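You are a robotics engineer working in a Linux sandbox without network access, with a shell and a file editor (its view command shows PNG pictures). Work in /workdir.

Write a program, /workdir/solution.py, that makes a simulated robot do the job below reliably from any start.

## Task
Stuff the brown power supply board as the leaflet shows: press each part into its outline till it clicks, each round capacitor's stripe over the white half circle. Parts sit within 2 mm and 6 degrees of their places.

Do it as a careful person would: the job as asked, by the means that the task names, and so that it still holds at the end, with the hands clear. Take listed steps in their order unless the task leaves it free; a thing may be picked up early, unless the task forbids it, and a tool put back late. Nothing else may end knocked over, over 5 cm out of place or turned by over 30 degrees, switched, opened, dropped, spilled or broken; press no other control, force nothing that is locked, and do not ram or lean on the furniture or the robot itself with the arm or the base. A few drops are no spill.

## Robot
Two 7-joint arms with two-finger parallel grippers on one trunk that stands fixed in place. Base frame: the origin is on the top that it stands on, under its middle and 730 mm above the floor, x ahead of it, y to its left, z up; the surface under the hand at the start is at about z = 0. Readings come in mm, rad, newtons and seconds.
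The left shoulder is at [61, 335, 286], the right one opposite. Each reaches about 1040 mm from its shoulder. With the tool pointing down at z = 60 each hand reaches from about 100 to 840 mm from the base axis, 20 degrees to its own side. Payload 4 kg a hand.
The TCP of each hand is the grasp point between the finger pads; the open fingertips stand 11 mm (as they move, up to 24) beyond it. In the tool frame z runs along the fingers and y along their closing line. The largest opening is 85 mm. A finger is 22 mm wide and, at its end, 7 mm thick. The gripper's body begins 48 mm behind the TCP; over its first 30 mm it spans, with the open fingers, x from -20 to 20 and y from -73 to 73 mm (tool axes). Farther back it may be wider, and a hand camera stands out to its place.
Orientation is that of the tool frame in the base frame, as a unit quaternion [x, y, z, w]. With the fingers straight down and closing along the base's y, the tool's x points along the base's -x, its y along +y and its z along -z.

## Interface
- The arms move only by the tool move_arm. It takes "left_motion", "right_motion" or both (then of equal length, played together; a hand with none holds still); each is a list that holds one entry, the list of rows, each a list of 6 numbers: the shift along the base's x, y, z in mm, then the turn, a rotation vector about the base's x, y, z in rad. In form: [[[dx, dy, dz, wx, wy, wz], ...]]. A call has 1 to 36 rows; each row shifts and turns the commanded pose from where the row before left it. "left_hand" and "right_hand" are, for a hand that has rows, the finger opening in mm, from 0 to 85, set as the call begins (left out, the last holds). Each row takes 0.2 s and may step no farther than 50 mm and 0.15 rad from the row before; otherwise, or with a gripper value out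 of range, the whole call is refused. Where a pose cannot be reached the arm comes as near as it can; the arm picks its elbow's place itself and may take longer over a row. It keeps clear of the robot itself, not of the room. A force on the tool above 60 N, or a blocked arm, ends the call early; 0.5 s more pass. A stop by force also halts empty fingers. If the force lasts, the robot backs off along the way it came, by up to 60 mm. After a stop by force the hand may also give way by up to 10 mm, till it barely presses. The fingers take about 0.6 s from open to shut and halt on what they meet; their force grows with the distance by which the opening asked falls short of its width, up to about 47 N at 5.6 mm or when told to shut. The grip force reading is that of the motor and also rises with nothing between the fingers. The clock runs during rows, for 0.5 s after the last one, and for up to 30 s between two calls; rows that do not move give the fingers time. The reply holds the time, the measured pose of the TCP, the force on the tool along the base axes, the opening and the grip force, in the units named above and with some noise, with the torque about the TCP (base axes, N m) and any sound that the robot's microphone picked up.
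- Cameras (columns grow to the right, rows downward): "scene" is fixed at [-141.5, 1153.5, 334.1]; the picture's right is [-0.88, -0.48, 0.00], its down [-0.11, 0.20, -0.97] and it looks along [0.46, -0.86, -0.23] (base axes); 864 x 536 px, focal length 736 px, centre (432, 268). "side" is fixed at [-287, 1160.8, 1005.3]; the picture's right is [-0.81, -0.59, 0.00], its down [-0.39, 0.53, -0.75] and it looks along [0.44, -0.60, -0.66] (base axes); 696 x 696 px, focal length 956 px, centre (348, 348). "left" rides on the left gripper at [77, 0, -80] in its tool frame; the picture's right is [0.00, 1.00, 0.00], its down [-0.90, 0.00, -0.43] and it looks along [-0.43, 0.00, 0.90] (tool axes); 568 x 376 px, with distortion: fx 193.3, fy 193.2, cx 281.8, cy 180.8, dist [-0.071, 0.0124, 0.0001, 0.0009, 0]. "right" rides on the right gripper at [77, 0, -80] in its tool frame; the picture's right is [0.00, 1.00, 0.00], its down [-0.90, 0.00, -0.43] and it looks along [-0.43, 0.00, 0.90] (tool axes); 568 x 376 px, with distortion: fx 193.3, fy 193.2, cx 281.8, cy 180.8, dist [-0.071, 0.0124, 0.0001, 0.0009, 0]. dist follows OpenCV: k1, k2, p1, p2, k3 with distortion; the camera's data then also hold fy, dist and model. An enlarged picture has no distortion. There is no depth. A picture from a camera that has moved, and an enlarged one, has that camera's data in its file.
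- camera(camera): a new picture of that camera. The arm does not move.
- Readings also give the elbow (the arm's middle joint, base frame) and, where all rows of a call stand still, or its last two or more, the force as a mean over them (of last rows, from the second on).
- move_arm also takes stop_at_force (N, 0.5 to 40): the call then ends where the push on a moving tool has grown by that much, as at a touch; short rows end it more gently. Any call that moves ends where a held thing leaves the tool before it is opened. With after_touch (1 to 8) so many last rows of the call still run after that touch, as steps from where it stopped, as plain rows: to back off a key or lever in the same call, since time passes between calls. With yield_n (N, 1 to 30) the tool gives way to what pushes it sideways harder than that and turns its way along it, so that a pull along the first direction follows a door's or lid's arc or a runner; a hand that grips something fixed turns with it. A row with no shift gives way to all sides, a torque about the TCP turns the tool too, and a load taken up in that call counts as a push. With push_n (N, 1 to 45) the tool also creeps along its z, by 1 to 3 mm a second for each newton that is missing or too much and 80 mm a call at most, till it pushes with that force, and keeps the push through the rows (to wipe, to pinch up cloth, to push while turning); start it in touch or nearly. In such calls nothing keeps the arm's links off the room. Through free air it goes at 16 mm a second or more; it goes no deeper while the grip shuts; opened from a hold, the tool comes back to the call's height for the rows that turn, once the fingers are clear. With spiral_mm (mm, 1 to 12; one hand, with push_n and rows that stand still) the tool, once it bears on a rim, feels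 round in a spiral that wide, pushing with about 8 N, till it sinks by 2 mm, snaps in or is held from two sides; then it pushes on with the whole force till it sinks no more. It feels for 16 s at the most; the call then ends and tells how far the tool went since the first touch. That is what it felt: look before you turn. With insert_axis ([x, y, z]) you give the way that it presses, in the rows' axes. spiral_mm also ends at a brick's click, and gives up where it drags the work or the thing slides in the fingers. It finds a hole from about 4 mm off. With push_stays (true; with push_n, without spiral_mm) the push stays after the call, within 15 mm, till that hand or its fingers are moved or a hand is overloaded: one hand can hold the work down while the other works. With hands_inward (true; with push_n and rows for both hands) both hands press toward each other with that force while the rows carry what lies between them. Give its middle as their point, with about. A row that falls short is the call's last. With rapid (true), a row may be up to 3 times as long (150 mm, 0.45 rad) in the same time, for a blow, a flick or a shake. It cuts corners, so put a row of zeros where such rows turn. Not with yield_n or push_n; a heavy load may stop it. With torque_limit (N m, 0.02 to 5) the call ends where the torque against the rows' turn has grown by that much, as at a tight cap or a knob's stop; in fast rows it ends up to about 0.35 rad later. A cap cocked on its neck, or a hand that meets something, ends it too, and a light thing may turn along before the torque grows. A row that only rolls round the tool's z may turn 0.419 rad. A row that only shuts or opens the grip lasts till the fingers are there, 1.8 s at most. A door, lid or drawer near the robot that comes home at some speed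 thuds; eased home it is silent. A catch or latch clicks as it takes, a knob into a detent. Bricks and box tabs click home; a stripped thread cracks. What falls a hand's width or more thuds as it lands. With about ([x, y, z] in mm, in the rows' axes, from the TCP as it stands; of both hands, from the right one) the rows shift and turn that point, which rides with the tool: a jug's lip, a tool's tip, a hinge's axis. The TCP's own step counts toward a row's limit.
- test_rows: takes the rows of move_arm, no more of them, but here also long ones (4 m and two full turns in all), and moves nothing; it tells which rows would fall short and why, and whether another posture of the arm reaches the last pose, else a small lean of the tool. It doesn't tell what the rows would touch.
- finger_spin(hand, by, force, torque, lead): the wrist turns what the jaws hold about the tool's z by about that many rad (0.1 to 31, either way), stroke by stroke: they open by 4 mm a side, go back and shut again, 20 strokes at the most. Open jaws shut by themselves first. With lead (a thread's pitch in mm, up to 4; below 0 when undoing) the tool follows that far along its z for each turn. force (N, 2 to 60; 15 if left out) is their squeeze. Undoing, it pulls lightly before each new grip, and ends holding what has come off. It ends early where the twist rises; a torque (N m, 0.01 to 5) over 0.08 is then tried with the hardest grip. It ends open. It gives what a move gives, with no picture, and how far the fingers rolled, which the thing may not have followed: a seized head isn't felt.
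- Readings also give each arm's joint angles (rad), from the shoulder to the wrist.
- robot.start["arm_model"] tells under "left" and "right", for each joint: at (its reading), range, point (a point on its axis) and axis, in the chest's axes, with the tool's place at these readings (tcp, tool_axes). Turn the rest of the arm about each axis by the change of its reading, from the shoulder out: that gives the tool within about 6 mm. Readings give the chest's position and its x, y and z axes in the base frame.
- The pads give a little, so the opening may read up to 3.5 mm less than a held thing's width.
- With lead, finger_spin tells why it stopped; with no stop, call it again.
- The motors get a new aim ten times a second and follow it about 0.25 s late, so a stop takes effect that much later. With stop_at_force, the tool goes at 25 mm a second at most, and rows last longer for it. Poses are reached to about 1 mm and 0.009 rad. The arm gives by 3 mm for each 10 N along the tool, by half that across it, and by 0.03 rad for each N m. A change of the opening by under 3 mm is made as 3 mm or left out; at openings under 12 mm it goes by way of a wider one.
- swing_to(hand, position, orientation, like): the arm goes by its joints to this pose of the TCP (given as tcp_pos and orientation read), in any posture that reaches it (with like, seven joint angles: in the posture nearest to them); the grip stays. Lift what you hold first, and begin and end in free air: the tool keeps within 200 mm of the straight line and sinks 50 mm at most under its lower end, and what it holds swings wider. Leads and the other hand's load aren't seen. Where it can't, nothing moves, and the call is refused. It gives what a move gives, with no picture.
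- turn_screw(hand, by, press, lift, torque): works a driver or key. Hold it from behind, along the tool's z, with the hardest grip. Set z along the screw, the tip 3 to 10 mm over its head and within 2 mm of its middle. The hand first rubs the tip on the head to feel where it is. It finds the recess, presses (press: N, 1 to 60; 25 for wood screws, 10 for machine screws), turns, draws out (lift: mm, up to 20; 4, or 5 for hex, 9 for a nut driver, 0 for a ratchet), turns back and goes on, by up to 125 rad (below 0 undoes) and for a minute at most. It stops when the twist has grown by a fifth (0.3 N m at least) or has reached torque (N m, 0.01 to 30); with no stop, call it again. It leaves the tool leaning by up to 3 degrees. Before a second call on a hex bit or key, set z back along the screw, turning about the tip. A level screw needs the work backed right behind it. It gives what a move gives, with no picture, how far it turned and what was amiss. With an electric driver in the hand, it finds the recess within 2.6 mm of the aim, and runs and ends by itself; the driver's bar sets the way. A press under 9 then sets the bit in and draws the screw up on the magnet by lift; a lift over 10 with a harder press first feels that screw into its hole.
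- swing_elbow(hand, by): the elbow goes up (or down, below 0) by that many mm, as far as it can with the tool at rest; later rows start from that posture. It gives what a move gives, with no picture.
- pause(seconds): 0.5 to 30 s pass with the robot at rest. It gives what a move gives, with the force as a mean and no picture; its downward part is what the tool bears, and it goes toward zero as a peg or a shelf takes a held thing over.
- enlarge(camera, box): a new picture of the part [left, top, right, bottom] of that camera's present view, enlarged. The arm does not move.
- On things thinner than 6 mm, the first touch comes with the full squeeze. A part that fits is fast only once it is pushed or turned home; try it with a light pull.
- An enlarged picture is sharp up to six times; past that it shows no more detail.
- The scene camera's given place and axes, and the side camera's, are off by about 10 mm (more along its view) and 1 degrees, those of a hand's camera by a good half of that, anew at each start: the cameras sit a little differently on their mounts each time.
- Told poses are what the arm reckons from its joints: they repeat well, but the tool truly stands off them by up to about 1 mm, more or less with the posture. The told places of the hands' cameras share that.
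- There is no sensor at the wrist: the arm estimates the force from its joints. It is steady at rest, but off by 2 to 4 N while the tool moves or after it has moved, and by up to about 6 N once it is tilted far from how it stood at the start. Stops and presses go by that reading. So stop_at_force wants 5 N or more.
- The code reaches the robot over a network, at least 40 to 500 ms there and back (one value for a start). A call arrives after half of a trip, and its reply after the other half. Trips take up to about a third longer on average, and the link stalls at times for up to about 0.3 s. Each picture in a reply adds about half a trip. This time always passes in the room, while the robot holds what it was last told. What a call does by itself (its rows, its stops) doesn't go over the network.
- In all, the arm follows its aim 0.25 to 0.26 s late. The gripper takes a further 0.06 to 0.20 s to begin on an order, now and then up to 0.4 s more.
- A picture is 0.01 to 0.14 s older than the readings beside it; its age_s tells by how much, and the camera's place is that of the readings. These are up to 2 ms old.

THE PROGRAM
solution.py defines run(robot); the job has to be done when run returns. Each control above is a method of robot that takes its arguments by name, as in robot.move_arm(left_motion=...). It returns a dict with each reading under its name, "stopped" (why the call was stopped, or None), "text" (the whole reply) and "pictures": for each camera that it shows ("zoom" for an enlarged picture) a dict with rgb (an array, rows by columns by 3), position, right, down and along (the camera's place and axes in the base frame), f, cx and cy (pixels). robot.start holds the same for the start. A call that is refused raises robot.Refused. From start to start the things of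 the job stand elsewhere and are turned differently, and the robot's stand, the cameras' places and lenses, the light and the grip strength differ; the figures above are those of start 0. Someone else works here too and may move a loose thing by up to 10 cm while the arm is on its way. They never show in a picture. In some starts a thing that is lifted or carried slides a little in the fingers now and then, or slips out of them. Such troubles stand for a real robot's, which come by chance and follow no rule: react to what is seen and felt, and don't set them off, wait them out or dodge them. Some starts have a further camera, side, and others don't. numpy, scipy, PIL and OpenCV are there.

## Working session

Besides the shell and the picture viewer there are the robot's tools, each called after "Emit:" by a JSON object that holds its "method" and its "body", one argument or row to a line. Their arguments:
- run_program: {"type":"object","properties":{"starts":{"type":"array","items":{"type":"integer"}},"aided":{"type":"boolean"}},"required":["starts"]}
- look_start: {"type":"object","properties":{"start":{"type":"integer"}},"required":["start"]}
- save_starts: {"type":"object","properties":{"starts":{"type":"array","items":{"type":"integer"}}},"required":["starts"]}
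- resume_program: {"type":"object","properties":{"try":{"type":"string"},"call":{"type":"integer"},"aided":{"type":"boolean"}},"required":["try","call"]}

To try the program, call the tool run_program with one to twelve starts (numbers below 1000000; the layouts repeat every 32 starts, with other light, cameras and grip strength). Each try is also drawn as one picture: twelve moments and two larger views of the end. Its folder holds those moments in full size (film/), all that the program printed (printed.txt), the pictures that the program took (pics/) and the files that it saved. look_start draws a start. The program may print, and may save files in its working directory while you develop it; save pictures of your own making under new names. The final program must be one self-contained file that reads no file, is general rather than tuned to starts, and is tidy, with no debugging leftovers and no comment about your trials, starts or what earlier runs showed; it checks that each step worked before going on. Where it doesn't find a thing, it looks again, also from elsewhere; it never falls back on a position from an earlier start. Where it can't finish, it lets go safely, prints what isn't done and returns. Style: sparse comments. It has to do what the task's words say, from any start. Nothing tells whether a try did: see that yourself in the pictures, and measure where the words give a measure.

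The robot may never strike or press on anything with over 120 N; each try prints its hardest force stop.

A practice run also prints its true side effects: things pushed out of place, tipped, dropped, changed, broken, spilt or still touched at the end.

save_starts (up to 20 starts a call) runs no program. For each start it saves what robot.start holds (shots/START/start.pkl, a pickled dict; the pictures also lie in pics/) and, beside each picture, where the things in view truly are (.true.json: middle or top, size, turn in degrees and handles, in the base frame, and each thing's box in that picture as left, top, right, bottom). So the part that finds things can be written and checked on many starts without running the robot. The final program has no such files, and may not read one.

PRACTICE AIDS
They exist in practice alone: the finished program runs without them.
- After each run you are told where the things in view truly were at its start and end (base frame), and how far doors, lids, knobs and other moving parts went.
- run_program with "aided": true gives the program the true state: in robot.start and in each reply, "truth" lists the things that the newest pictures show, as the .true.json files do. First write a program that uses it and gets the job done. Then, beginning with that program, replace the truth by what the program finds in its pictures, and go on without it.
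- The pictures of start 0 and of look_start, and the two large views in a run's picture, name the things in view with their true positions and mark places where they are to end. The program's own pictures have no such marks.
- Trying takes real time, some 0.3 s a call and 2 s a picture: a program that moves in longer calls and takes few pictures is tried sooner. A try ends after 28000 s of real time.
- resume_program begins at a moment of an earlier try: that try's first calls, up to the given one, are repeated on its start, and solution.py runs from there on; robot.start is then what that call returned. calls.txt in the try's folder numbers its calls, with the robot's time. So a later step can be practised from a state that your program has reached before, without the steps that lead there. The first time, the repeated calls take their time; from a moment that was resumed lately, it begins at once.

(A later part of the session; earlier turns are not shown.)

```bash
cd /workdir && sed -n 1020,1500p tmp/final.py
```

```text
                miss = (view.pixels(apply(board, holes)) - pixels).ravel() / 0.35
                out.append(miss / (1 + miss ** 2 / 4) ** 0.25)
        return np.concatenate(out)

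    return unpack(least_squares(errors, np.zeros(len(prior)), max_nfev=12).x)[:2]


def find_board(rig):
    for hand, x, y in [('left', 340, 350), ('left', 340, 520), ('left', 340, 180), ('right', 340, 0), ('right', 340, -200)]:
        rig.fingers(hand, 85, rest=1)
        rig.reach(hand, rig.viewpoints(hand, np.array([x, y, 0]), -Z, 430))
        board = board_outline(rig.picture(hand))
        if board is not None:
            return board
    raise Trouble('the board was not found')


def calibrate(rig, board):
    stations = []
    for hand in HANDS:
        rig.fingers(hand, 85, rest=1)
        patch = apply(board, grid([-115 if hand == 'left' else -30, 110], [-62, 62], [0]))
        poses = rig.viewpoints(hand, patch.mean(0), np.r_[[-Z], slant(range(0, 360, 45), [25, 42])], 260)
        poses = poses[poses[:, 2, 3] > 150]
        used, good = [], 0
        while good < 3:
            if len(used) > 7:
                raise Trouble(f'the {hand} camera does not make out the holes of the board')
            novelty = [np.minimum(norm(rotvec(poses[:, :3, :3] @ T[:3, :3].T), axis=1), 1.5)
                       + 2 * np.minimum(norm(poses[:, :3, 2] - T[:3, 2], axis=1), 0.6) for T in used]
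            used.append(poses[rig.reach(hand, poses, -4 * np.min(novelty, 0) if used else 0)])
            rig.call('pause', seconds=0.5)
            views = rig.close_ups(hand, patch, zoom=4)
            if not stations:
                board = max((board, board @ turn(Z, 180)), key=lambda B: sum(len(match_holes(v, B)[0]) for v in views))
            station = [(v, *match_holes(v, board)) for v in views]
            if sum(len(s[1]) for s in station) >= 14:
                stations.append([s for s in station if len(s[1])])
                good += 1
                if good != 2:
                    rig.mount, board = adjust(stations, board)
    return board


# The bench and what lies on it

AREA = np.array([(-425, 740), (-365, 415)])
FIXTURE = [Solid(125, 85, (24, BOARD_TOP)), Solid(131, 91, (18, 24))]
FIXTURE += [Solid(10, y, (0, z), shift(x)) for x in (-100, 100) for y, z in [(86, 18), (106, 3)]]
FIXTURE += [Solid(4.5, 4.5, (0, 5.5), shift(x, y), 4.5) for x in (-100, 100) for y in (-97, 97)]
PAD_TOP, LEAFLET, LEAN = 13.0, np.array([420, 0, 300]), 29
SURE, RING = 0.6, 8 * np.array([X, Y, -X, -Y])
# The kinds that a clue may stand for.
CLUES = {'blue': ['relay'], 'red': ['red'], 'green': ['green'], 'teal': ['teal'], 'yellow': ['yellow', 'large'],
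         'cream': ['long', 'short'], 'brown': ['brown'], 'copper': ['choke'], 'dark': ['black', 'choke', 'teal'],
         'any': ['sink', 'short', 'black', 'long']}


class Part:
    def __init__(self, kind, pose, score=1.0):
        self.kind, self.pose, self.score = kind, pose, score
        self.middle = apply(pose, kind.middle)
        self.solids = [s.moved(pose) for s in kind.solids]
        self.moves, self.tried, self.sure = 0, [], False

    def moved(self, T):
        return Part(self.kind, T @ self.pose, self.score)

    def apart(self, other):
        return norm(self.middle - other.middle), apart(self.pose, other.pose)[1]

    def overlaps(self, other):
        return min(self.solids[0].distance(other.middle), other.solids[0].distance(self.middle)) < 2.5


def lead(found):
    """By how much the best of some fits beats the best one that differs from it."""
    best = found[0]
    return best.score - max([p.score for p in found if best.kind.differ(best.pose, p.pose)] + [0])


def easel(foot, width, height):
    return [Solid(width / 2, (0, 20), (0, height), foot @ turn(X, -LEAN)), Solid(width / 2, (0, 0.66 * height), (0, 2), foot),
            Solid(width / 2 - 70, (0.35 * height, 0.66 * height), (0, 0.55 * height), foot)]


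class Bench:
    """The fixed things round the board, the loose parts and the seated ones."""

    def __init__(self, board):
        self.board, self.plane = board, aimed(Z, board[:3, 1], np.r_[board[:2, 3], 0])
        self.table = Solid(3000, 3000, (-100, 0))
        self.fixture = [s.moved(shift(z=board[2, 3] - BOARD_TOP) @ self.plane) for s in FIXTURE]
        # The wall, and the next station with its work, its leaflet and its small loose things.
        self.bounds = [Solid(3000, (AREA[1, 1] + 5, 900), (0, 2000), self.plane), Solid((594, 3000), (-120, 103), (0, 170), self.plane),
                       Solid((770, 3000), (-120, 900), (0, 170), self.plane)] + easel(self.plane @ shift(1120, 185), 1000, 320)
        self.spares = [Solid((582, 770), (125, 170), (0, 28), self.plane)]
        # Parts are handled here, well away from both the board and the next station.
        self.clearing = np.array([330, np.clip(board[1, 3] - 300, -60, 120), 0])
        self.leaflet = easel(self.plane @ shift(0, 150), 3000, 330)
        radii = [(slot, KINDS[slot[0]].high[0] + 1.5) for slot in SLOTS if KINDS[slot[0]].round]
        self.marks = [Solid(r, (-r, 1), (0, 1), self.seat(slot)) for slot, r in radii]
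        self.pads, self.loose, self.seated = [], [], []

    def fixed(self):
        return self.fixture + self.pads + self.leaflet + FRAME_SOLIDS

    def room(self):
        """What a travelling arm keeps clear of."""
        top = max([30] + [p.kind.high[2] for p in self.seated])
        return [Solid(3000, 3000, (-100, 42)), Solid(131, 91, (-30, top), self.board)] + self.leaflet + self.bounds

    def solids(self, without=()):
        return self.fixed() + self.bounds + self.spares + [s for p in self.loose + self.seated if p not in without for s in p.solids]

    def ground(self, P):
        """The height of the table, pad or board under some points."""
        tops = self.fixture + self.pads
        return 200 - np.min([s.entry(P * [1, 1, 0] + 200 * Z, -Z * np.ones_like(P)) for s in tops + [self.table]], 0)

    def on_board(self, place):
        return self.ground(place) > BOARD_TOP - 2

    def settled(self, part):
        """The part set down on what it nearly touches."""
        P = apply(part.pose, part.kind.hull)
        drop = (P[:, 2] - self.ground(P)).min()
        return part.moved(shift(z=-drop * (abs(drop) < 1.6)))

    def note(self, part, instead=()):
        self.loose = [p for p in self.loose if p not in instead] + [part]
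        self.spares = [s for s in self.spares if s.distance(part.middle) > part.kind.reach]

    def seat(self, slot):
        return self.board @ shift(*slot[1:])

    def find_pads(self, views):
        xs, ys = (np.arange(*span, 1.5) for span in AREA)
        plane, votes = shift(z=PAD_TOP) @ self.plane, 0
        for view in views:
            image, seen = view.flat(plane, xs, ys)
            votes = votes + seen * (likeness(COLOURS['pink'], *hues(image, view.white)) - 0.4)
        mask = cv2.morphologyEx((votes > 0).astype('u1'), cv2.MORPH_OPEN, np.ones((15, 15)))
        self.pads = []
        for contour in cv2.findContours(mask, cv2.RETR_EXTERNAL, cv2.CHAIN_APPROX_SIMPLE)[0]:
            corners = apply(plane, np.c_[cv2.boxPoints(cv2.minAreaRect(contour))[:, ::-1] * 1.5 + AREA[:, 0], np.zeros(4)])
            long, short = sorted(np.diff(corners[:3], axis=0), key=norm, reverse=True)
            if norm(short) > 80:
                pose, x, y = aimed(Z, long, corners.mean(0) * [1, 1, 0]), norm(short) / 2, norm(long) / 2
                self.pads += [Solid(x, y, (0, PAD_TOP), pose), Solid(x + 2.5, y + 2.5, (0, 6), pose)]

    def find_leaflet(self, views):
        """Places the leaflet behind the board where its outline is lighter inside than outside."""
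        t = np.linspace(0.05, 0.95, 12)
        outline = np.vstack([grid([-0.5, 0.5], [0], t), grid(t - 0.5, [0], [0, 1])]) * LEAFLET
        outward = np.vstack([grid([-1, 1], [0], 0 * t), grid(0 * t, [0], [-1, 1])])
        images = [np.log(cv2.GaussianBlur(v.rgb.mean(2, dtype='f4'), (0, 0), 0.8) + 20) for v in views]
        tries = grid(np.arange(-80, 220, 10), np.arange(150, 250, 10), np.arange(-12, 13, 3))
        for band in (14, 10, 7, 5, 4, 3):
            feet = self.plane @ frame(None, tries * [1, 1, 0]) @ turn(Z, tries[:, 2])
            rims = [apply(feet @ turn(X, -LEAN), outline + d * outward) for d in (-band, band)]
            total = 0
            for view, image in zip(views, images):
                inner, outer = (sample(image, view.pixels(rim)) for rim in rims)
                total = total + (np.clip(inner - outer, -0.25, 0.25) * (inner * outer > 0)).mean(1)
            best = np.argsort(-total)[:10]
            self.leaflet = easel(feet[best[0]], *LEAFLET[::2])
            tries = RANDOM.normal(tries[best].repeat(50, 0), np.multiply(band, [0.4, 0.4, 0.1]))

    def clues(self, view):
        """Places where a picture shows a part's colour, or anything at all ('any'): colour, strength and place."""
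        eye, size = view.pose[:3, 3], np.array(view.rgb.shape[1::-1])
        way = view.pose[:3, :3] @ np.r_[(size / 2 - view.centre) / view.f, 1]
        shrink = max(1, view.f * abs(way[2]) / eye[2] / 1.3)
        image = cv2.resize(view.rgb, None, fx=1 / shrink, fy=1 / shrink, interpolation=cv2.INTER_AREA)
        uv = (np.dstack(np.indices(image.shape[:2])[::-1]) + 0.5) * shrink - 0.5
        rays = np.dstack([(uv - view.centre) / view.f, np.ones(uv.shape[:2])]) @ view.pose[:3, :3].T
        few, sight = rays[::2, ::2].copy(), eye + np.outer(np.linspace(0, -eye[2] / way[2], 8), way)
        # Table, board, pads, their dark rims, the fixture's feet, the white half circles, and what hides the bench.
        groups = [[self.table], self.fixture[:1], self.pads[::2], self.fixture[1:2] + self.pads[1::2], self.fixture[2:], self.marks,
                  view.solids + self.leaflet + self.bounds + self.spares + [p.solids[0] for p in self.seated]]
        groups = [[s.entry(eye, few) for s in group if s.distance(sight).min() < 220] for group in groups]
        what = np.argmin([np.min(group + [np.full(few.shape[:2], 1e4)], 0) for group in groups], 0)
        what = cv2.resize(what.astype('u1'), image.shape[1::-1], interpolation=cv2.INTER_NEAREST)
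        height = np.array([0, BOARD_TOP, PAD_TOP, 0, 0, BOARD_TOP, 0])[what] + 11
        P = eye + rays * (height - eye[2])[..., None] / np.minimum(rays[..., 2:], -1e-3)
        local = apply(inv(self.plane), P)[..., :2]
        what[((local < AREA[:, 0]) | (local > AREA[:, 1])).any(2)] = 6

        def within(*kinds, margin=5):
            return cv2.erode(np.isin(what, kinds).astype('u1'), np.ones((margin, margin)))

        hue, saturation, brightness = hues(image, view.white)
        around = cv2.medianBlur(brightness.astype('u1'), 101) + 5.0
        colours, log = (hue, saturation, 130 * brightness / around), cv2.GaussianBlur(np.log(brightness + 20), (0, 0), 0.7)
        edges = np.hypot(cv2.Sobel(log, -1, 1, 0), cv2.Sobel(log, -1, 0, 1)) / 8
        edges -= cv2.morphologyEx(edges, cv2.MORPH_OPEN, np.ones((5, 5)))
        maps = {key: likeness(COLOURS[key], *colours) * within(0, 1, 2, 3, 4, 5) for key in CLUES if key not in ('any', 'dark')}
        maps['dark'] = likeness(COLOURS['dark'], hue, saturation, 170 * brightness / around) * within(0, 1, 2, 4, 5)
        maps['any'] = np.clip(edges / 0.015 - 0.7, 0, 1) * within(0, margin=7) + likeness(COLOURS['metal'], *colours) * within(2, margin=9) / 2
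        if within(1).any():
            tint = np.log((image + 15.0) / (np.median(image[within(1) > 0], 0) + 15))
            odd = np.clip(norm(tint - np.clip(tint.mean(2, keepdims=True), -0.4, 0.4), axis=2) / 0.25 - 0.6, 0, 1)
            odd = cv2.morphologyEx(odd * within(1, margin=3), cv2.MORPH_OPEN, np.ones((5, 5)))
            maps = {key: np.where(np.isin(what, (1, 5)), odd * (1.5 if key == 'any' else m), m) for key, m in maps.items()}
        found = []
        for key, evidence in maps.items():
            evidence = cv2.GaussianBlur(evidence.astype('f4'), (0, 0), 11 if key == 'any' else 7)
            evidence = evidence - cv2.blur(evidence, (71, 71))
            peaks = (evidence == cv2.dilate(evidence, np.ones((17, 17)))) & (evidence > 0.04)
            found += [(key, strength, place) for strength, place in zip(evidence[peaks], P[peaks])]
        return found

    def fit(self, views, kind, place, leaning=False):
        """The poses near a place that the pictures support best, the best first."""
        spread, palette = 4 + 0.5 * kind.reach, SHADED if self.ground(place + RING).max() > 10 else COLOURS
        skin = kind.faces[kind.faces[:, 2] > 0] if self.on_board(place) else kind.faces
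        rough, fine = ([Chip(v, place, kind.reach + spread + 8, scale, self.solids(), palette) for v in views] for scale in (2, 4.5))
        place, steps = np.r_[place[:2], self.ground(place)], np.linspace(-spread, spread, 2 * int(spread / 2.5) + 1)
        if leaning:
            poses = frame(Rot.random(1500, RANDOM).as_matrix())
            poses = np.array([kind.rested(T, place * [1, 1, 0] + max(place[2] - 13, 0) * Z) for T in poses])
            shifts = grid(steps[::2], steps[::2], range(-15, 20, 5))
        else:
            poses = shift(*place) @ (turn(Z, np.arange(0, 360, 12))[:, None] @ kind.rests).reshape(-1, 4, 4)
            shifts = grid(steps, steps, [0])
        poses, scores = sweep(kind, rough, poses, shifts, 2.0 if leaning else 1.1)
        for count, angle, step in [(40, 10, 2), (16, 5, 1.2)][not leaning:]:
            seeds = distinct(kind, poses, scores, count, 4)
            turns = RANDOM.normal(0, np.radians(angle), (12, 6)) * [0, 0, 0, 1, 1, 1] * (np.arange(12) > 0)[:, None]
            poses = np.vstack([nudged(T, turns, kind.middle) for T in seeds])
            poses, scores = sweep(kind, rough, poses, step * grid(*[(-1, 0, 1)] * 3), 0.6 * step)
        poses = np.array([refine(kind, rough, T, (1.5, 1, 0.7)) for T in distinct(kind, poses, scores, 10, 3)])
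        found, around = [], self.fixed() + [self.table]
        for _ in range(3):
            before = found[0].score if found else -9
            for T in distinct(kind, poses, np.array([judge(kind, fine, T, 0.7) for T in poses]), 5, 1.5):
                T = refine(kind, fine, T, (1, 0.7, 0.5, 0.35, 0.3))
                gap = clearance(around, apply(T, skin[:, :3])).min()
                found.append(Part(kind, T, judge(kind, fine, T) - 0.08 * np.clip(-2 - gap, 0, 3)))
            found.sort(key=lambda p: -p.score)
            if found[0].score < before + 0.02:
                break
            poses = found[0].pose @ np.vstack([kind.twins, frame(None, 5 * np.r_[np.eye(3), -np.eye(3)])])
        return found

    def track(self, views, part, play, axes=np.eye(3), twins=False):
        """The poses near a part's expected one that the pictures support best, the best first."""
        kind, play, around = part.kind, np.array(play, float), self.solids([part])
        rough, fine = ([Chip(v, part.middle, kind.reach + 3 * play[:3].max() + 7, scale, around, SHADED) for v in views] for scale in (2, 5.5))
        turns = np.c_[np.zeros((60, 3)), np.radians(RANDOM.normal(0, 1.5 * play[3:], (60, 3))) @ axes.T]
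        shifts = grid(*[np.arange(-int(2 * p), int(2 * p) + 1) * 1.4 for p in play[:3]]) @ axes.T
        poses = distinct(kind, *sweep(kind, rough, nudged(part.pose, turns, kind.middle), shifts, 1.0), 4, 2)

        def fitted(T, anchor, wide=1.0):
            T = refine(kind, fine, T, (wide, 0.7, 0.5, 0.35, 0.3, 0.25, 0.25), anchor, play, axes)
            away = np.array([apply(T, kind.middle) - part.middle, np.degrees(rotvec(T[:3, :3] @ anchor[:3, :3].T))]) @ axes
            T, stripe = read_top(fine, kind, T) if kind.round else (T, 0)
            fit = Part(kind, T, judge(kind, fine, T) + 0.15 * stripe - 0.05 * max(norm(away.ravel() / play) - 1, 0))
            fit.offset = fine[-1].pose[:3, 3] - fine[-1].told[:3, 3]
            return fit

        found = [fitted(part.pose, part.pose, 0.7)] + [fitted(T, part.pose) for T in [part.pose, *poses]]
        if twins:
            best = max(found, key=lambda p: p.score).pose
            found += [fitted(T, T) for T in best @ kind.twins if kind.differ(T, best) or kind.round]
        return sorted(found, key=lambda p: -p.score)


# Finding the loose parts

SIGHTS = np.r_[[-Z], slant(range(0, 360, 30), [20, 38, 55, 75, 95])]
STRONG = {'blue': 0.2, 'red': 0.2, 'green': 0.2, 'teal': 0.2, 'yellow': 0.3, 'cream': 0.3, 'brown': 0.3, 'copper': 0.3,
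          'dark': 0.35, 'any': 0.2}


class Scout:
    def __init__(self, rig, bench):
        self.rig, self.bench, self.barren, self.doubtful = rig, bench, [], []

    def overview(self, place, hands=HANDS):
        """Enlarged pictures of the bench round a place, or none if no camera gets there."""
        rig, sights = self.rig, np.r_[[-Z], slant(range(0, 360, 45), [10, 20])]
        hand = self.stand(hands, place, sights, 400, 12 * np.hypot(*sights.T[:2]))
        if hand is None:
            return []
        around = aimed(-Z, (rig.pose(hand) @ rig.mount[hand])[:3, 1], place)
        return rig.close_ups(hand, apply(around, grid([-225, 225], [-170, 170], [0])), zoom=4)

    def stand(self, hands, place, sights, distance, costs):
        """Brings the camera of an empty hand to a line of sight, and tells which."""
        rig, options = self.rig, []
        for hand in hands:
            if rig.load[hand] is None:
                holder = rig.joints(OTHER[hand]) if rig.load[OTHER[hand]] else None
                Q, cost = rig.postures(hand, rig.viewpoints(hand, place, sights, distance), other=holder, travel=0.7)
                cost = cost + np.repeat(costs, len(cost) // len(costs))
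                for i in np.argsort(cost)[:min(12, np.isfinite(cost).sum())]:
                    gap = rig.gaps(hand, np.linspace(rig.joints(hand), Q[i], 10), holder).min()
                    options.append((cost[i] + 0.06 * max(10 - gap, 0), hand, Q[i]))
        for _, hand, q in sorted(options, key=lambda o: o[0])[:4]:
            try:
                rig.travel(hand, q)
            except Trouble:
                continue
            rig.call('pause', seconds=0.5)
            return hand
        return None

    def stations(self):
        x, y = self.bench.board[:2, 3]
        return [('right', (190, y - 240)), ('right', (x + 220, y - 260)), ('right', (x + 220, y - 500)), ('right', (190, y - 490)),
                ('left', (210, y - 20)), ('left', (x + 190, y)), ('left', (x + 220, y + 270)), ('left', (190, y + 270))]

    def first_survey(self):
        rig, bench, tiles, wide = self.rig, self.bench, [], []
        rig.room = bench.room()
        for hand, spot in self.stations():
            tiles += self.overview(np.r_[spot, 0], [hand])
            wide.append(rig.picture(hand))
        for hand in HANDS:
            mine = [v for v in tiles + wide if v.hand == hand]
            pixels = np.vstack([cv2.blur(v.rgb, (5, 5))[::8, ::8] for v in mine])
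            _, saturation, brightness = hues(pixels, np.ones(3))
            grey = np.median(pixels[(saturation < 0.2) & (brightness > 70) & (brightness < 235)], 0)
            rig.white[hand] = grey / grey.mean()
            for view in mine:
                view.white = rig.white[hand]
        bench.find_pads(tiles)
        bench.find_leaflet(wide)
        rig.room = bench.room()
        self.follow(tiles, 34)

    def look(self, place, reach, wish):
        """A close picture of a place, along a free line of sight; wish rates each of the SIGHTS."""
        rig = self.rig
        probes = place + 0.45 * reach * np.array([0 * Z, X, Y, -X, -Y])
        eyes = (place - 185 * SIGHTS)[:, None]
        near = self.bench.solids() + [s for h in HANDS if rig.load[h] for s in rig.solids(h)]
        near = [s.entry(eyes, unit(probes - eyes)) < 178 for s in near if 0 < s.distance(place) < 185]
        costs = 12 * (np.any(near + [np.zeros((len(SIGHTS), 5))], 0).mean(1) - wish)
        order = np.array([i for i in np.argsort(costs) if eyes[i, 0, 2] > 95])
        for some, distance in [(order[:7], 185), (order[7:20], 185), (order[:20], 250), (order[20:], 210)]:
            hand = self.stand(HANDS, place, SIGHTS[some], distance, costs[some])
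            if hand:
                return rig.glance(hand, place, reach)
        raise Trouble('no camera gets a look at a part')

    def another_look(self, place, reach, views, wish=0):
        """A look from a new side."""
        before = unit([place - v.pose[:3, 3] for v in views])
        return self.look(place, reach, wish + 1.5 * np.minimum(norm(SIGHTS[:, None] - before, axis=2).min(1), 0.75))

    def identify(self, views, keys, place):
        found = max((self.bench.fit(views, KINDS[key], place) for key in keys), key=lambda f: f[0].score)
        if found[0].score < 0.85:
            found = max([found] + [self.bench.fit(views, KINDS[key], place, leaning=True) for key in keys], key=lambda f: f[0].score)
        return found

    def inspect(self, keys, place):
        """Looks whether a part of some kinds lies at a place, and notes it."""
        bench, reach, steep = self.bench, max(KINDS[key].reach for key in keys) + 8, -0.5 * SIGHTS[:, 2]
        views = [self.look(place, reach, 4 * steep)]
        views.append(self.another_look(place, reach, views, steep))
        found = self.identify(views, keys, place)
        while found[0].score > 0.3 and (len(views) < 3 or len(views) < 4 and found[0].score > SURE and lead(found) < 0.05):
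            views.append(self.another_look(found[0].middle, reach, views, steep + 0.8 * SIGHTS @ found[0].pose[:3, 2]))
            found = self.identify(views, keys, place)
        part = bench.settled(found[0])
        rivals = [p for p in bench.loose if p.overlaps(part)]
        if not self.believes(part) or any(p.score > part.score for p in rivals) or any(p.overlaps(part) for p in bench.seated):
            return None
        bench.note(part, rivals)
        return part

    def believes(self, part):
        """Whether a fit is good, or fair and of a lacking part and borne out by other pictures."""
        same = [p for p in self.doubtful if p.kind is part.kind and p.apart(part)[0] < 2 and p.pose[:3, 2] @ part.pose[:3, 2] > 0.98]
        if 0.4 < part.score < SURE and any(KINDS[key] is part.kind for key in self.lacking()):
            self.doubtful.append(part)
            return part.score + 0.08 * min(len(same), 2) >= SURE
        return part.score >= SURE

    def lacking(self):
        have = [p.kind for p in self.bench.loose + self.bench.seated]
        return [key for key in KINDS for _ in range(NEEDED[key] - have.count(KINDS[key]))]

    def follow(self, tiles, most, found=lambda: False):
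        """Inspects the strong clues in some pictures and those that may stand for a lacking part, till a test holds."""
        bench, tried = self.bench, []

        def repeats(key, place, among):
            return sum(norm((place - p)[:2]) < 16 and k == key for k, p in among)

        clues = [(strength / STRONG[key] * 0.7 ** repeats(key, place, self.barren), key, place)
                 for view in tiles for key, strength, place in bench.clues(view)]
        clues.sort(key=lambda c: (c[0] < 1, max(list(CLUES).index(c[1]), 6) * (c[0] >= 1), -c[0]))
        for rank, key, place in clues:
            lacking, keys = self.lacking(), CLUES[key]
            known = min([p.solids[0].distance(np.r_[place[:2], p.middle[2]]) for p in bench.loose + bench.seated] + [99]) < 7
            wanted = rank >= (0.45 if set(keys) & set(lacking) else 1)
            if known or not wanted or repeats(key, place, tried) or len(tried) >= most or found():
                continue
            tried.append((key, place))
            with suppress(Trouble):
                if not self.inspect(keys + sorted(set(lacking) - set(keys)) * (len(lacking) < 3), place):
                    self.barren.append((key, place))

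    def search(self, found, rounds=6):
        """Looks for lacking parts till a test holds: where one was last handled, then all over the bench, each time from elsewhere."""
        near = self.rig.focus[:2]
        stations = sorted([spot for _, spot in self.stations()], key=lambda spot: norm(spot - near))
        for count, spots in enumerate([[near], stations[:3], stations[3:], stations, stations, stations][:rounds]):
            if found():
                break
            if count == 3:
                self.bench.spares = []
            tiles = [v for spot in spots for v in self.overview(np.r_[spot + RANDOM.uniform(-50, 50, 2), 0])]
            self.follow(tiles, 3 + len(spots), found)
        return found()


# Choosing how to hold a part

COARSE, FINE = (np.vstack([s.points(step * (1 + i)) for i, s in enumerate(finger_solids(0)[:4:2])]) - fingertip(0) * Z
                for step in (11, 2.5))
FLIPS = turn(Z, [0, 180])


class Hold:
    """The pose of a tool in the frame of a part, the part's width there, and the gap beside each finger as it comes."""

    def __init__(self, pose, width, cost, gap=4.0, **more):
        self.pose, self.width, self.cost, self.gap, self.opening = pose, width, cost, gap, width + 2 * gap
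        self.__dict__.update(more)

    def gaps(self, solids, part_pose=np.eye(4)):
        """How far the fingers and the rest of the hand keep from some solids."""
        body = np.vstack([s.points(8 if i < 4 else 16) for i, s in enumerate(hand_solids(self.opening)[4:])])
        return [clearance(solids, apply(part_pose @ self.pose, P), 12).min() for P in (finger_cloud(FINE, self.width, self.gap), body)]


def finger_cloud(points, width, gap):
    width = np.asarray(width)[..., None, None]
    P = points + Y * (width / 2 + gap * (points[:, 1:2] > 3)) + Z * fingertip(width)
    return np.concatenate([P, P * [1, -1, 1]], -2)


def lowest_tip(T):
    """The middle of the lowest part of the shut fingertips, for some poses of the tool."""
    tips = apply(T, grid([-11, 11], [-7, 7], [fingertip(0)]))
    low = tips[..., 2:] < tips[..., 2:].min(-2, keepdims=True) + 1
    return (tips * low).sum(-2) / low.sum(-2)


def risk(gap, usual):
    return np.where(gap > 0.35 * usual, (usual / np.clip(gap, 0.1, 3 * usual)) ** 2, np.inf)


def holds(kind, R, sway=99):
    """The holds with the tool turned by R: their poses, widths, costs for how little the pads bear on, and where they bear."""
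    hull = kind.hull @ R
    low, high = hull.min(0), hull.max(0)
    tips = np.c_[kind.pins, np.full(len(kind.pins), 0.3 - PIN)] @ R * [1, 0, 1]
    cells = np.vstack([grid(np.arange(low[0] + 0.4, high[0]), [0], np.arange(low[2] + 0.4, high[2])), tips])
    enter, leave = np.array([piece.span(cells @ R.T, R[:, 1]) for piece in kind.pieces]).transpose(1, 0, 2)
    sides = np.array([np.where(leave > enter, side, -99).max(0) for side in (leave, -enter)], 'f4')
    cells, sides = cells[sides[0] > -99][:, ::2].astype('f4'), sides[:, sides[0] > -99]
    sway = int(min(sway, (high[0] - low[0]) / 2 + 7))
    spots = grid(kind.middle @ R[:, 0] + np.arange(-sway, sway + 1), np.arange(low[2] + 3, min(high[2] + 3, low[2] + 34))).astype('f4')
    bite = np.minimum(11 - np.abs(cells[:, 0] - spots[:, :1]), spots[:, 1:] - cells[:, 1])
    faces, middles, spreads, bites = [], [], [], []
    for side in sides:
        faces.append(np.where(bite > -1, side, -99).max(1))
        touch = ((bite > 1) & (side > faces[-1][:, None] - 0.35)).astype('f4')
        bites.append((touch * bite).max(1))
        touch /= touch.sum(1, keepdims=True) + 1e-6
        middles.append(touch @ cells)
        spreads.append(np.sqrt(np.maximum(touch @ (cells ** 2).sum(1) - (middles[-1] ** 2).sum(1), 0)))
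    askew = np.maximum(norm(middles[0] - middles[1], axis=1) - np.ptp(spreads, axis=0), 0)
    cost = (3 / np.clip(np.min(bites, 0), 0.1, 10)) ** 2 + (1.6 / (np.mean(spreads, 0) + 0.3)) ** 2 + np.minimum(askew / 2.5, 1.7) ** 2
```

```bash
cd /workdir && sed -n 1500,1850p tmp/final.py
```

```text
    cost = (3 / np.clip(np.min(bites, 0), 0.1, 10)) ** 2 + (1.6 / (np.mean(spreads, 0) + 0.3)) ** 2 + np.minimum(askew / 2.5, 1.7) ** 2
    good = (cost < 8) & (faces[0] + faces[1] > 6.5)
    width, centre = (faces[0] + faces[1])[good], (faces[0] - faces[1])[good] / 2
    poses = frame(R, np.c_[spots[good, 0], centre, spots[good, 1] - fingertip(width)] @ R.T)
    return poses, width, cost[good], np.insert(np.mean(middles, 0)[good], 1, centre, 1) @ R.T


def pick_turns(part):
    """Turns of the tool in the frame of a lying part, each with a cost; the dear ones grip it askew."""
    kind, down = part.kind, -part.pose[2, :3]
    closings = [(X, 0), (Y, 0), (Z, 2)]
    if kind.round:
        level = unit(np.cross(Z, down + 1e-6 * Y))
        closings = [(turn(Z, a)[:3, :3] @ level, 0) for a in range(0, 180, 15)] + closings[2:]
    closings += [(c @ part.pose[:3, :3], 5) for c in slant(range(0, 180, 12), 90)]
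    found = []
    for closing, cost in closings:
        square = [a for a in np.r_[np.eye(3), -np.eye(3)] if abs(a @ closing) < 1e-3 and a @ down > 0.57]
        steep = turn(closing, [0, 15, -15, 30, -30, 45, -45])[:, :3, :3] @ unit(down - closing * (down @ closing))
        for way in square + [a for a in steep if a @ down > 0.57 and all(a @ b < 0.995 for b in square)]:
            found.append((cost + 3 * (1 - way @ down) + 0.15 * (np.abs(way).max() < 0.999), aimed(way, closing)[:3, :3]))
    return sorted(found, key=lambda f: f[0])


class Planner:
    def __init__(self, rig, bench):
        self.rig, self.bench = rig, bench

    def entries(self, hand, goals, way=None, backs=(70, 100, 135), beyond=3, ease=0):
        """For each goal of the tool, a posture to come from along the tool or another way, and its cost.
        With ease, the arm may come nearer to its limits than a plan may."""
        rig, goals = self.rig, np.reshape(goals, (-1, 1, 4, 4))
        way = goals[..., :3, 2] if way is None else way
        Q, cost = rig.postures(hand, frame(None, -np.array(backs)[:, None] * way) @ goals, travel=0.2)
        Q, cost = Q.reshape(len(goals), -1, 7), cost.reshape(len(goals), -1) + np.arange(len(backs))
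        Q, cost = Q[np.arange(len(Q)), cost.argmin(1)], cost.min(1)
        some = np.isfinite(cost)
        if some.any():
            ends, ok = rig.chain[hand].solve((frame(None, beyond * way) @ goals)[some], Q[some], 0.08 - ease / 3, 12)
            ok &= (np.abs(ends - Q[some]).max(1) < 0.9 + ease) & (ends[:, 3] > 0.5 - ease) & (rig.gaps(hand, ends, at_work=True) > 5)
            cost[some] += np.where(ok, 8 * np.maximum(0.8 - ends[:, 3], 0), np.inf)
        return Q, cost

    def last_holds(self, kind, seat):
        """Holds from above with which a hand can press a part home, the cheapest first. Near its base an arm has to lean the tool."""
        around = [s for p in self.bench.seated for s in p.solids] + [self.bench.fixture[0].moved(shift(z=1.5))]
        leans, found = np.array([0, 9, -9, 17, -17, 25, -25]), []
        turns = (turn(Z, range(0, 360, 30 if kind.round else 90)) @ turn(X, 180))[:, None] @ turn(Y, leans)
        for hand in HANDS:
            efforts = self.entries(hand, seat @ shift(z=kind.high[2] / 2) @ turns @ shift(z=-23), -Z, (100, 140), 14)[1]
            for options, costs in zip(turns, 0.06 * efforts.reshape(len(turns), -1) + (leans / 22) ** 2):
                if np.isinf(costs.min()):
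                    continue
                poses, widths, cost, bearing = holds(kind, options[costs.argmin(), :3, :3], sway=7)
                gap = clearance(around, apply(seat @ poses, finger_cloud(COARSE, widths, 2.5)), 12).min(1)
                cost = cost + costs.min() + risk(gap, 2.2) + (norm(bearing[:, :2] - kind.middle[:2], axis=1) / 4) ** 2
                cost = cost + (((kind.middle - poses[:, :3, 3]) * poses[:, :3, 0]).sum(1) / 14) ** 2
                height = (poses[:, :3, 3] * poses[:, :3, 2]).sum(1) + fingertip(widths)
                height = height / poses[:, 2, 2]
                best = {round(height[i]): i for i in np.argsort(-cost) if np.isfinite(cost[i])}
                found += [Hold(flip @ poses[i], widths[i], cost[i], hand=hand, seat=seat @ flip, height=height[i])
                          for i in best.values() for flip in FLIPS[:2 - kind.keyed]]
        return sorted(found, key=lambda h: h.cost)

    def takings(self, first, lasts):
        """The best of the last holds that keep clear of the giving hand's hold, each with its cost and the postures to meet in."""
        giver = [s.moved(first.pose) for opening in (first.width, first.width + 9) for s in hand_solids(opening)]
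        lasts, found = [h for h in lasts if h.hand != first.hand], []
        if lasts:
            poses, widths, cost = (np.array([getattr(h, key) for h in lasts]) for key in ('pose', 'width', 'cost'))
            cost = cost + risk(clearance(giver[:6], apply(poses, finger_cloud(COARSE, widths, 4)), 12).min(1), 1.0)
            for i in np.argsort(cost)[:min(12, np.isfinite(cost).sum())]:
                fingers, body = lasts[i].gaps(giver)
                found.append((lasts[i].cost + risk(fingers, 1.0) + risk(body, 4), lasts[i]))
        return sorted([f for f in found if np.isfinite(f[0])], key=lambda f: f[0])

    def meeting(self, first, last):
        """Where one hand can offer a part to the other one: the giver's posture, or None."""
        rig, side = self.rig, 1 if last.hand == 'right' else -1
        ways = slant(side * np.array([50, 90, 130]), [25, 45, 65, 90])
        turns = (aimed(ways, X + 0.1 * Z)[:, None] @ turn(Z, range(0, 360, 20)) @ frame(last.pose[:3, :3].T)).reshape(-1, 4, 4)
        giving, taking = turns[:, :3, :3] @ first.pose[:3, 2], turns[:, :3, :3] @ last.pose[:3, 2]
        cost = 2 * norm(unit(taking - giving) - side * Y, axis=1) + 2 * np.maximum(giving[:, 2] + 0.5, 0)
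        turns, cost = turns[np.argsort(cost)[:30]], np.sort(cost)[:30]
        for place in [self.bench.clearing + 165 * Z, (320, -10, 165), (340, 0, 240), (400, -60, 300)]:
            poses = shift(*place) @ turns
            giver, giving = rig.postures(first.hand, poses @ first.pose, margin=18, travel=0.2)
            taker, taking = self.entries(last.hand, poses @ last.pose, backs=(75,))
            for i in np.argsort(cost + giving + taking)[:6]:
                if np.isfinite(giving[i] + taking[i]) and rig.gaps(last.hand, taker[i], giver[i])[0] > 3:
                    return giver[i]
        return None

    def way_out(self, part, hold):
        """A direction in which a gripped part comes free, and its cost."""
        around = self.bench.solids([part])
        P = apply(part.pose, np.vstack([part.kind.faces[::3, :3], apply(hold.pose, finger_cloud(COARSE, hold.width, 0))]))
        ways = np.r_[[Z, -(part.pose @ hold.pose)[:3, 2]], -slant(range(0, 360, 30), [25, 55, 85])]
        legs = np.array([(3, 0), (7, 0), (12, 0), (18, 0), (25, 0), (25, 8), (25, 18), (25, 30)])
        before = np.minimum(clearance(around, P, 3), 1.0)
        moved = P + (legs[:, :1] * ways[:, None] + legs[:, 1:] * Z)[:, :, None]
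        scrape = np.maximum(before - clearance(around, moved, 3), 0).max((1, 2))
        cost = np.maximum(scrape - 0.5, 0) + 0.5 * (1 - ways[:, 2])
        return ways[cost.argmin()], cost.min()

    def slides(self, part, hold):
        """Shifts of a gripped part along an edge of the board, either way as far as it and the hand seem to run free."""
        around, P = self.bench.solids([part]), apply(part.pose, part.kind.faces[::3, :3])
        before = np.minimum(clearance(around, P, 3), 1.0)

        def free(by):
            return (before - clearance(around, P + by, 3)).max() < 1.5 and min(hold.gaps(around, shift(*by) @ part.pose)) > -0.5

        def run(way):
            return list(takewhile(free, np.outer(np.arange(1, 11) * 12.5, way)))[1::2]

        outward = [edge * np.sign(edge @ (part.middle - self.bench.board[:3, 3])) for edge in self.bench.plane[:3, :2].T]
        return max((run(edge) + run(-edge) for edge in outward), key=len)

    def picks(self, part, lasts, R, base):
        """The most promising picks with one turn of the tool."""
        bench, found = self.bench, []
        poses, widths, cost, _ = holds(part.kind, R)
        above = apply(part.pose @ poses, finger_cloud(COARSE[COARSE[:, 2] > -1], widths, 2))[..., 2].min(1) > 0.5
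        poses, widths, cost = poses[above], widths[above], cost[above]
        around, gaps = bench.solids([part]) + [bench.table.moved(shift(z=-1))], np.array([4.5, 2.5, 1.3])
        room = np.array([risk(clearance(around, apply(part.pose @ poses, finger_cloud(COARSE, widths, g)), 5).min(1), 1.4) for g in gaps])
        choice = (room + (1.3 / gaps[:, None]) ** 2).argmin(0)
        room = room[choice, np.arange(len(poses))]
        cost = cost + base + room + (1.3 / gaps[choice]) ** 2
        if not np.isfinite(cost).any():
            return found
        top = apply(poses, finger_cloud(COARSE[COARSE[:, 2] > -15], widths, 0))[..., 2].max(1)
        for hand in HANDS:
            onward = {'move': 0 * top + 3.5 + 3 * part.moves}
            if base < 2:
                onward['give'] = np.min([h.cost + risk(h.height - top, 1.0) for h in lasts if h.hand != hand] + [top + np.inf], 0)
            for flip, effort in zip(FLIPS, self.entries(hand, part.pose @ poses[cost.argmin()] @ FLIPS)[1]):
                for aim, more in onward.items():
                    total = cost + more + 0.06 * effort
                    best = np.argsort(total)[:np.isfinite(total).sum()]
                    best = best[np.sort(np.unique(top[best].round(), return_index=True)[1])][:3]
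                    found += [Hold(poses[i] @ flip, widths[i], total[i], gaps[choice[i]], hand=hand, aim=aim, room=room[i], onward=more[i])
                              for i in best]
        return found

    def complete(self, part, pick, lasts, limit):
        """Checks a pick closely and adds what that shows to its cost, as long as this keeps under a limit."""
        goal = part.pose @ pick.pose
        fingers, body = pick.gaps(self.bench.solids([part]) + [self.bench.table.moved(shift(z=-1))], part.pose)
        pick.cost += risk(fingers, 1.4) - pick.room + risk(body, 3)
        pick.cost += sum(4 for hand, T in part.tried if hand == pick.hand and max(apart(T, goal)) < 12)
        if pick.cost < limit:
            (pick.entry,), (effort,) = self.entries(pick.hand, goal)
            pick.out, scrape = self.way_out(part, pick)
            pick.cost += scrape + 0.01 * effort
        if pick.cost < limit and pick.aim == 'give':
            rest, pick.cost = pick.cost - pick.onward, np.inf
            for cost, last in self.takings(pick, lasts)[:4]:
                if rest + cost < limit and self.meeting(pick, last) is not None:
                    pick.cost = rest + cost
                    break

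    def plan(self, part, lasts):
        """The best way to pick a part up: to seat it, to give it to the other hand or to move it. None if there is none."""
        best, limit, turns = None, 40, pick_turns(part)
        found = [Hold(h.pose, h.width, h.cost, gap, hand=h.hand, aim='seat', room=-(1.3 / gap) ** 2, seat=h.seat)
                 for h in lasts if part.pose[2, :3] @ h.pose[:3, 2] < -0.7 for gap in (4.5, 2.5)]
        for low, high, enough in [(0, 0.1, 3.2), (0.1, 4.9, 8), (4.9, 99, 99)]:
            found += [p for base, R in turns if low <= base + 1e-6 < high for p in self.picks(part, lasts, R, base)]
            for pick in sorted(found, key=lambda p: p.cost)[:250]:
                if pick.cost < limit:
                    self.complete(part, pick, lasts, limit)
                if pick.cost < limit:
                    best, limit = pick, pick.cost - 0.15
            found = []
            if best and best.cost < enough + 1.5 * (best.aim == 'move'):
                break
        return best

    def offer(self, first, lasts):
        for _, last in self.takings(first, lasts)[:6]:
            posture = self.meeting(first, last)
            if posture is not None:
                return posture
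        raise Trouble('the other hand cannot take a part')

    def taking(self, first, lasts, part):
        """The best hold with which the other hand can take a part as it is offered, and the posture to come from."""
        rig, options = self.rig, []
        for cost, last in self.takings(first, lasts):
            (entry,), (effort,) = self.entries(last.hand, part.pose @ last.pose, backs=(75,))
            if np.isfinite(effort) and rig.gaps(last.hand, entry, rig.joints(first.hand))[0] > 0:
                away = max(apart(rig.pose(last.hand), part.pose @ last.pose @ shift(z=-75))) > 12
                options.append((cost + 0.03 * effort + 0.5 * away, last, entry))
        return min(options, key=lambda o: o[0])[1:] if options else (None, None)

    def resting(self, hand):
        """A pose for a held part on a free spot that both hands reach, and the posture to come from."""
        bench, load = self.bench, self.rig.holding(hand)
        kind, along = load.kind, load.pose[2, :3]
        downs = np.array([Z, -Z, unit(along * [1, 1, 0] + 1e-6 * X)] if kind.round else [Z, -Z, X, -X, Y, -Y])
        down = downs[np.argmax(downs @ along - 0.3 * (downs[:, 2] < -0.9))]
        turns = turn(Z, range(0, 360, 30)) @ turn(X, 180) @ inv(aimed(down, X + 0.3 * Y + 0.2 * Z))
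        spots = bench.clearing + grid(np.arange(-70, 230, 20), np.arange(-140, 160, 20), [0])
        ring = spots[:, None] + 50 * slant(range(0, 360, 30), 90)
        spots = spots + bench.ground(spots)[:, None] * Z
        level = np.abs(bench.ground(ring) - spots[:, 2:]).max(1) < 1
        free = clearance([s for s in bench.solids() if s not in bench.pads], spots + 15 * Z, 90)
        cost = norm(spots - bench.clearing - 70 * X, axis=1) - 4 * free + 300 * ~level + 12 * spots[:, 2] + RANDOM.uniform(0, 20, len(spots))
        for spot in spots[np.argsort(cost)[:12]]:
            poses = np.array([kind.rested(T, spot) for T in turns])
            entries, effort = self.entries(hand, poses @ inv(load.pose), -Z)
            if np.isfinite(effort.min()):
                return poses[effort.argmin()], entries[effort.argmin()]
        raise Trouble('there is no spot to lay a part on')

    def escapes(self, part):
        """Shifts that take a lying part toward free space, each in its own direction, and their costs."""
        around, P = self.bench.solids([part]), apply(part.pose, part.kind.faces[::3, :3])
        shifts = slant(range(0, 360, 10), 90)[:, None] * np.arange(10, 100, 10)[:, None]
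        P = P[P[:, 2] >= part.middle[2]]
        scrape = (np.minimum(clearance(around, P, 3), 1.0) - clearance(around, P + shifts[:, :, None], 3)).max(2)
        halo = part.middle + (part.kind.reach + 8) * slant(range(0, 360, 20), [90, 120, 150])
        cramped = 1 - np.clip(clearance(around, halo + shifts[:, :, None], 4), 0, 4).mean(2) / 4
        cost = 25 * cramped + np.maximum(scrape - 1, 0).cumsum(1) + np.abs(norm(shifts, axis=2) - 30) / 30
        cost = cost - unit(shifts) @ unit(self.bench.clearing - part.middle) + RANDOM.uniform(0, part.moves, (len(shifts), 1))
        return shifts[np.arange(len(shifts)), cost.argmin(1)], cost.min(1)

    def dragging(self, part):
        """How shut fingers can drag a part toward free space: the hand, its pose on the part, the posture to come from, and the shift."""
        around, (shifts, costs) = self.bench.solids([part]), self.escapes(part)
        top, aside = np.r_[part.middle[:2], apply(part.pose, part.kind.hull)[:, 2].max()], grid(range(-12, 13, 6), range(-12, 13, 6), [0])
        turns = aimed(np.r_[[-Z], slant(range(0, 360, 45), [20, 35])], X)[:, None] @ turn(Z, range(0, 360, 30))
        turns, fingers = turns.reshape(-1, 4, 4), finger_cloud(COARSE, 0, 0)
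        goals = (frame(None, top + aside)[:, None] @ frame(None, -lowest_tip(turns)) @ turns).reshape(-1, 4, 4)
        clouds = apply(goals, fingers)
        cost = risk(clearance(around, clouds, 8).min(1), 2) + 10 * (1 + goals[:, 2, 2]) + norm(aside, axis=1).repeat(len(turns)) / 6
        cost[part.solids[0].distance(clouds - 1.5 * Z).min(1) > -0.5] = np.inf
        some, ways = np.argsort(cost * RANDOM.uniform(1, 3, len(cost)))[:300], np.argsort(costs)[:8]
        gaps = [np.min([clearance(around, clouds[some] + share * by, 3).min(1) for share in np.linspace(0.1, 1, 7)], 0) for by in shifts[ways]]
        cost, options = cost[some] + costs[ways, None] + 2 * (3 - np.array(gaps)), []
        for hand in HANDS:
            entries, effort = self.entries(hand, goals[some], -Z)
            way, best = np.unravel_index(np.argmin(cost + 0.1 * effort), cost.shape)
            options.append((cost[way, best] + 0.1 * effort[best], hand, goals[some[best]], entries[best], shifts[ways[way]]))
        cost, *best = min(options, key=lambda o: o[0])
        if np.isinf(cost):
            raise Trouble(f'a {part.kind.name} is out of reach')
        return best


# The job

class Job:
    def __init__(self, rig):
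        self.rig = rig
        rig.room = [Solid(3000, 3000, (-100, 60)), Solid((0, 400), 2000, (0, 320), shift(450) @ turn(Y, 31)), Solid((680, 900), 2000, (0, 2000))]
        self.bench, self.scout, self.planner, self.lacking = None, None, None, 0

    def prepare(self):
        for _ in range(3):
            with suppress(Trouble, self.rig.robot.Refused):
                self.bench = Bench(calibrate(self.rig, find_board(self.rig)))
                break
        else:
            raise Hopeless('the board and its holes were not made out')
        self.scout, self.planner = Scout(self.rig, self.bench), Planner(self.rig, self.bench)
        self.scout.first_survey()
        self.lacking = len(self.scout.lacking())

    def held(self, hand):
        return self.rig.holding(hand).moved(self.rig.pose(hand))

    def hold(self, hand, gap=4.0):
        return Hold(inv(self.rig.holding(hand).pose), self.rig.opening(hand) + 0.3, 0, gap, hand=hand)

    def rise(self, hand):
        """Lifts a hand straight out of the clutter."""
        height = self.rig.pose(hand)[2, 3]
        top = max([45] + [p.middle[2] + p.kind.high[2] / 2 for p in (self.bench.seated if self.bench else [])])
        if height < top + 70:
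            self.rig.step(hand, (top + 75 - height) * Z, pace=20)

    def approach(self, hand, goal, way, guarded=30):
        """Brings the tool to a goal, the last stretch gently and along a given way. Tells how far short a touch stopped it."""
        rig, near = self.rig, shift(*-guarded * way) @ goal
        stopped = rig.line(hand, near, pace=25, rest=2, stop_at_force=14)
        if stopped or max(apart(rig.pose(hand), near)) > 3:
            raise Trouble(f'the {hand} hand does not get near: {stopped}')
        stopped = rig.line(hand, goal, pace=5, rest=2, stop_at_force=7)
        short = (goal - rig.pose(hand))[:3, 3] @ way
        if stopped:
            rig.step(hand, -1.0 * way)
        return short

    def grip(self, hand, width):
        self.rig.fingers(hand, 0, rest=6)
        return abs(self.rig.opening(hand) - width + 0.8) < 3.2

    def own_view(self, hand, part):
        view = self.rig.glance(hand, part.middle, part.kind.reach + (4 if self.rig.load[hand] else 8))
        view.slack = 0.05
        return view

    def in_hand(self, hand):
        """A held part as the hand's own camera shows it."""
        part = self.held(hand)
        view = self.own_view(hand, part)
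        axes = aimed(part.middle - view.pose[:3, 3], view.tool[:3, 1])[:3, :3]
        return self.bench.track([view], part, (1.5, 0.4, 0.3, 1, 2.5, 1), axes)[0]

    def pick(self, part, hold):
        rig, bench, hand = self.rig, self.bench, hold.hand
        rig.focus = part.middle
        rig.fingers(hand, hold.opening, rest=1)
        part.tried.append((hand, part.pose @ hold.pose))
        rig.travel(hand, hold.entry)
        rig.call('pause', seconds=0.5)
        view = self.own_view(hand, part)
        seen = bench.track([view], part, (1.3, 1.3, 0.5, 1.5, 1.5, 2.5))[0]
        # A capacitor that has only rolled is gripped as was planned.
        lying = seen.pose @ turn(Z, part.kind.round * twist_between(inv(part.pose) @ seen.pose, np.eye(4)))
        far, angle = seen.apart(part)[0], apart(lying, part.pose)[1]
        (bench.seated if part in bench.seated else bench.loose).remove(part)
        goal, begin = lying @ hold.pose, rig.pose(hand)
        try:
            if seen.score < min(0.45, 0.7 * part.score) or far > 4 or angle > 8:
                raise Trouble('a part does not lie as it did')
            if self.approach(hand, goal, goal[:3, 2]) > 2:
                raise Trouble('the fingers met something')
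            if not self.grip(hand, hold.width):
                raise Trouble('a grip missed')
            rig.load[hand] = seen.moved(inv(rig.pose(hand)))
            self.draw_out(hand, part, hold)
        except Trouble:
            rig.load[hand] = None
            rig.fingers(hand, hold.opening)
            rig.step(hand, min((begin - rig.pose(hand))[:3, 3] @ goal[:3, 2], 0) * goal[:3, 2], pace=15)
            self.rise(hand)
            if self.revisit(part) and len(part.tried) > 1:
                self.scout.follow(self.scout.overview(part.middle * [1, 1, 0]), 4)
            raise
        self.rise(hand)

    def draw_out(self, hand, part, hold):
        """Eases a gripped part out of its place. If it snags, it is slid along, and at last pulled patiently."""
        rig, start = self.rig, self.rig.pose(hand)

        def gets_to(by):
            stopped = rig.line(hand, shift(*by) @ start, pace=6, rest=0, stop_at_force=10)
```

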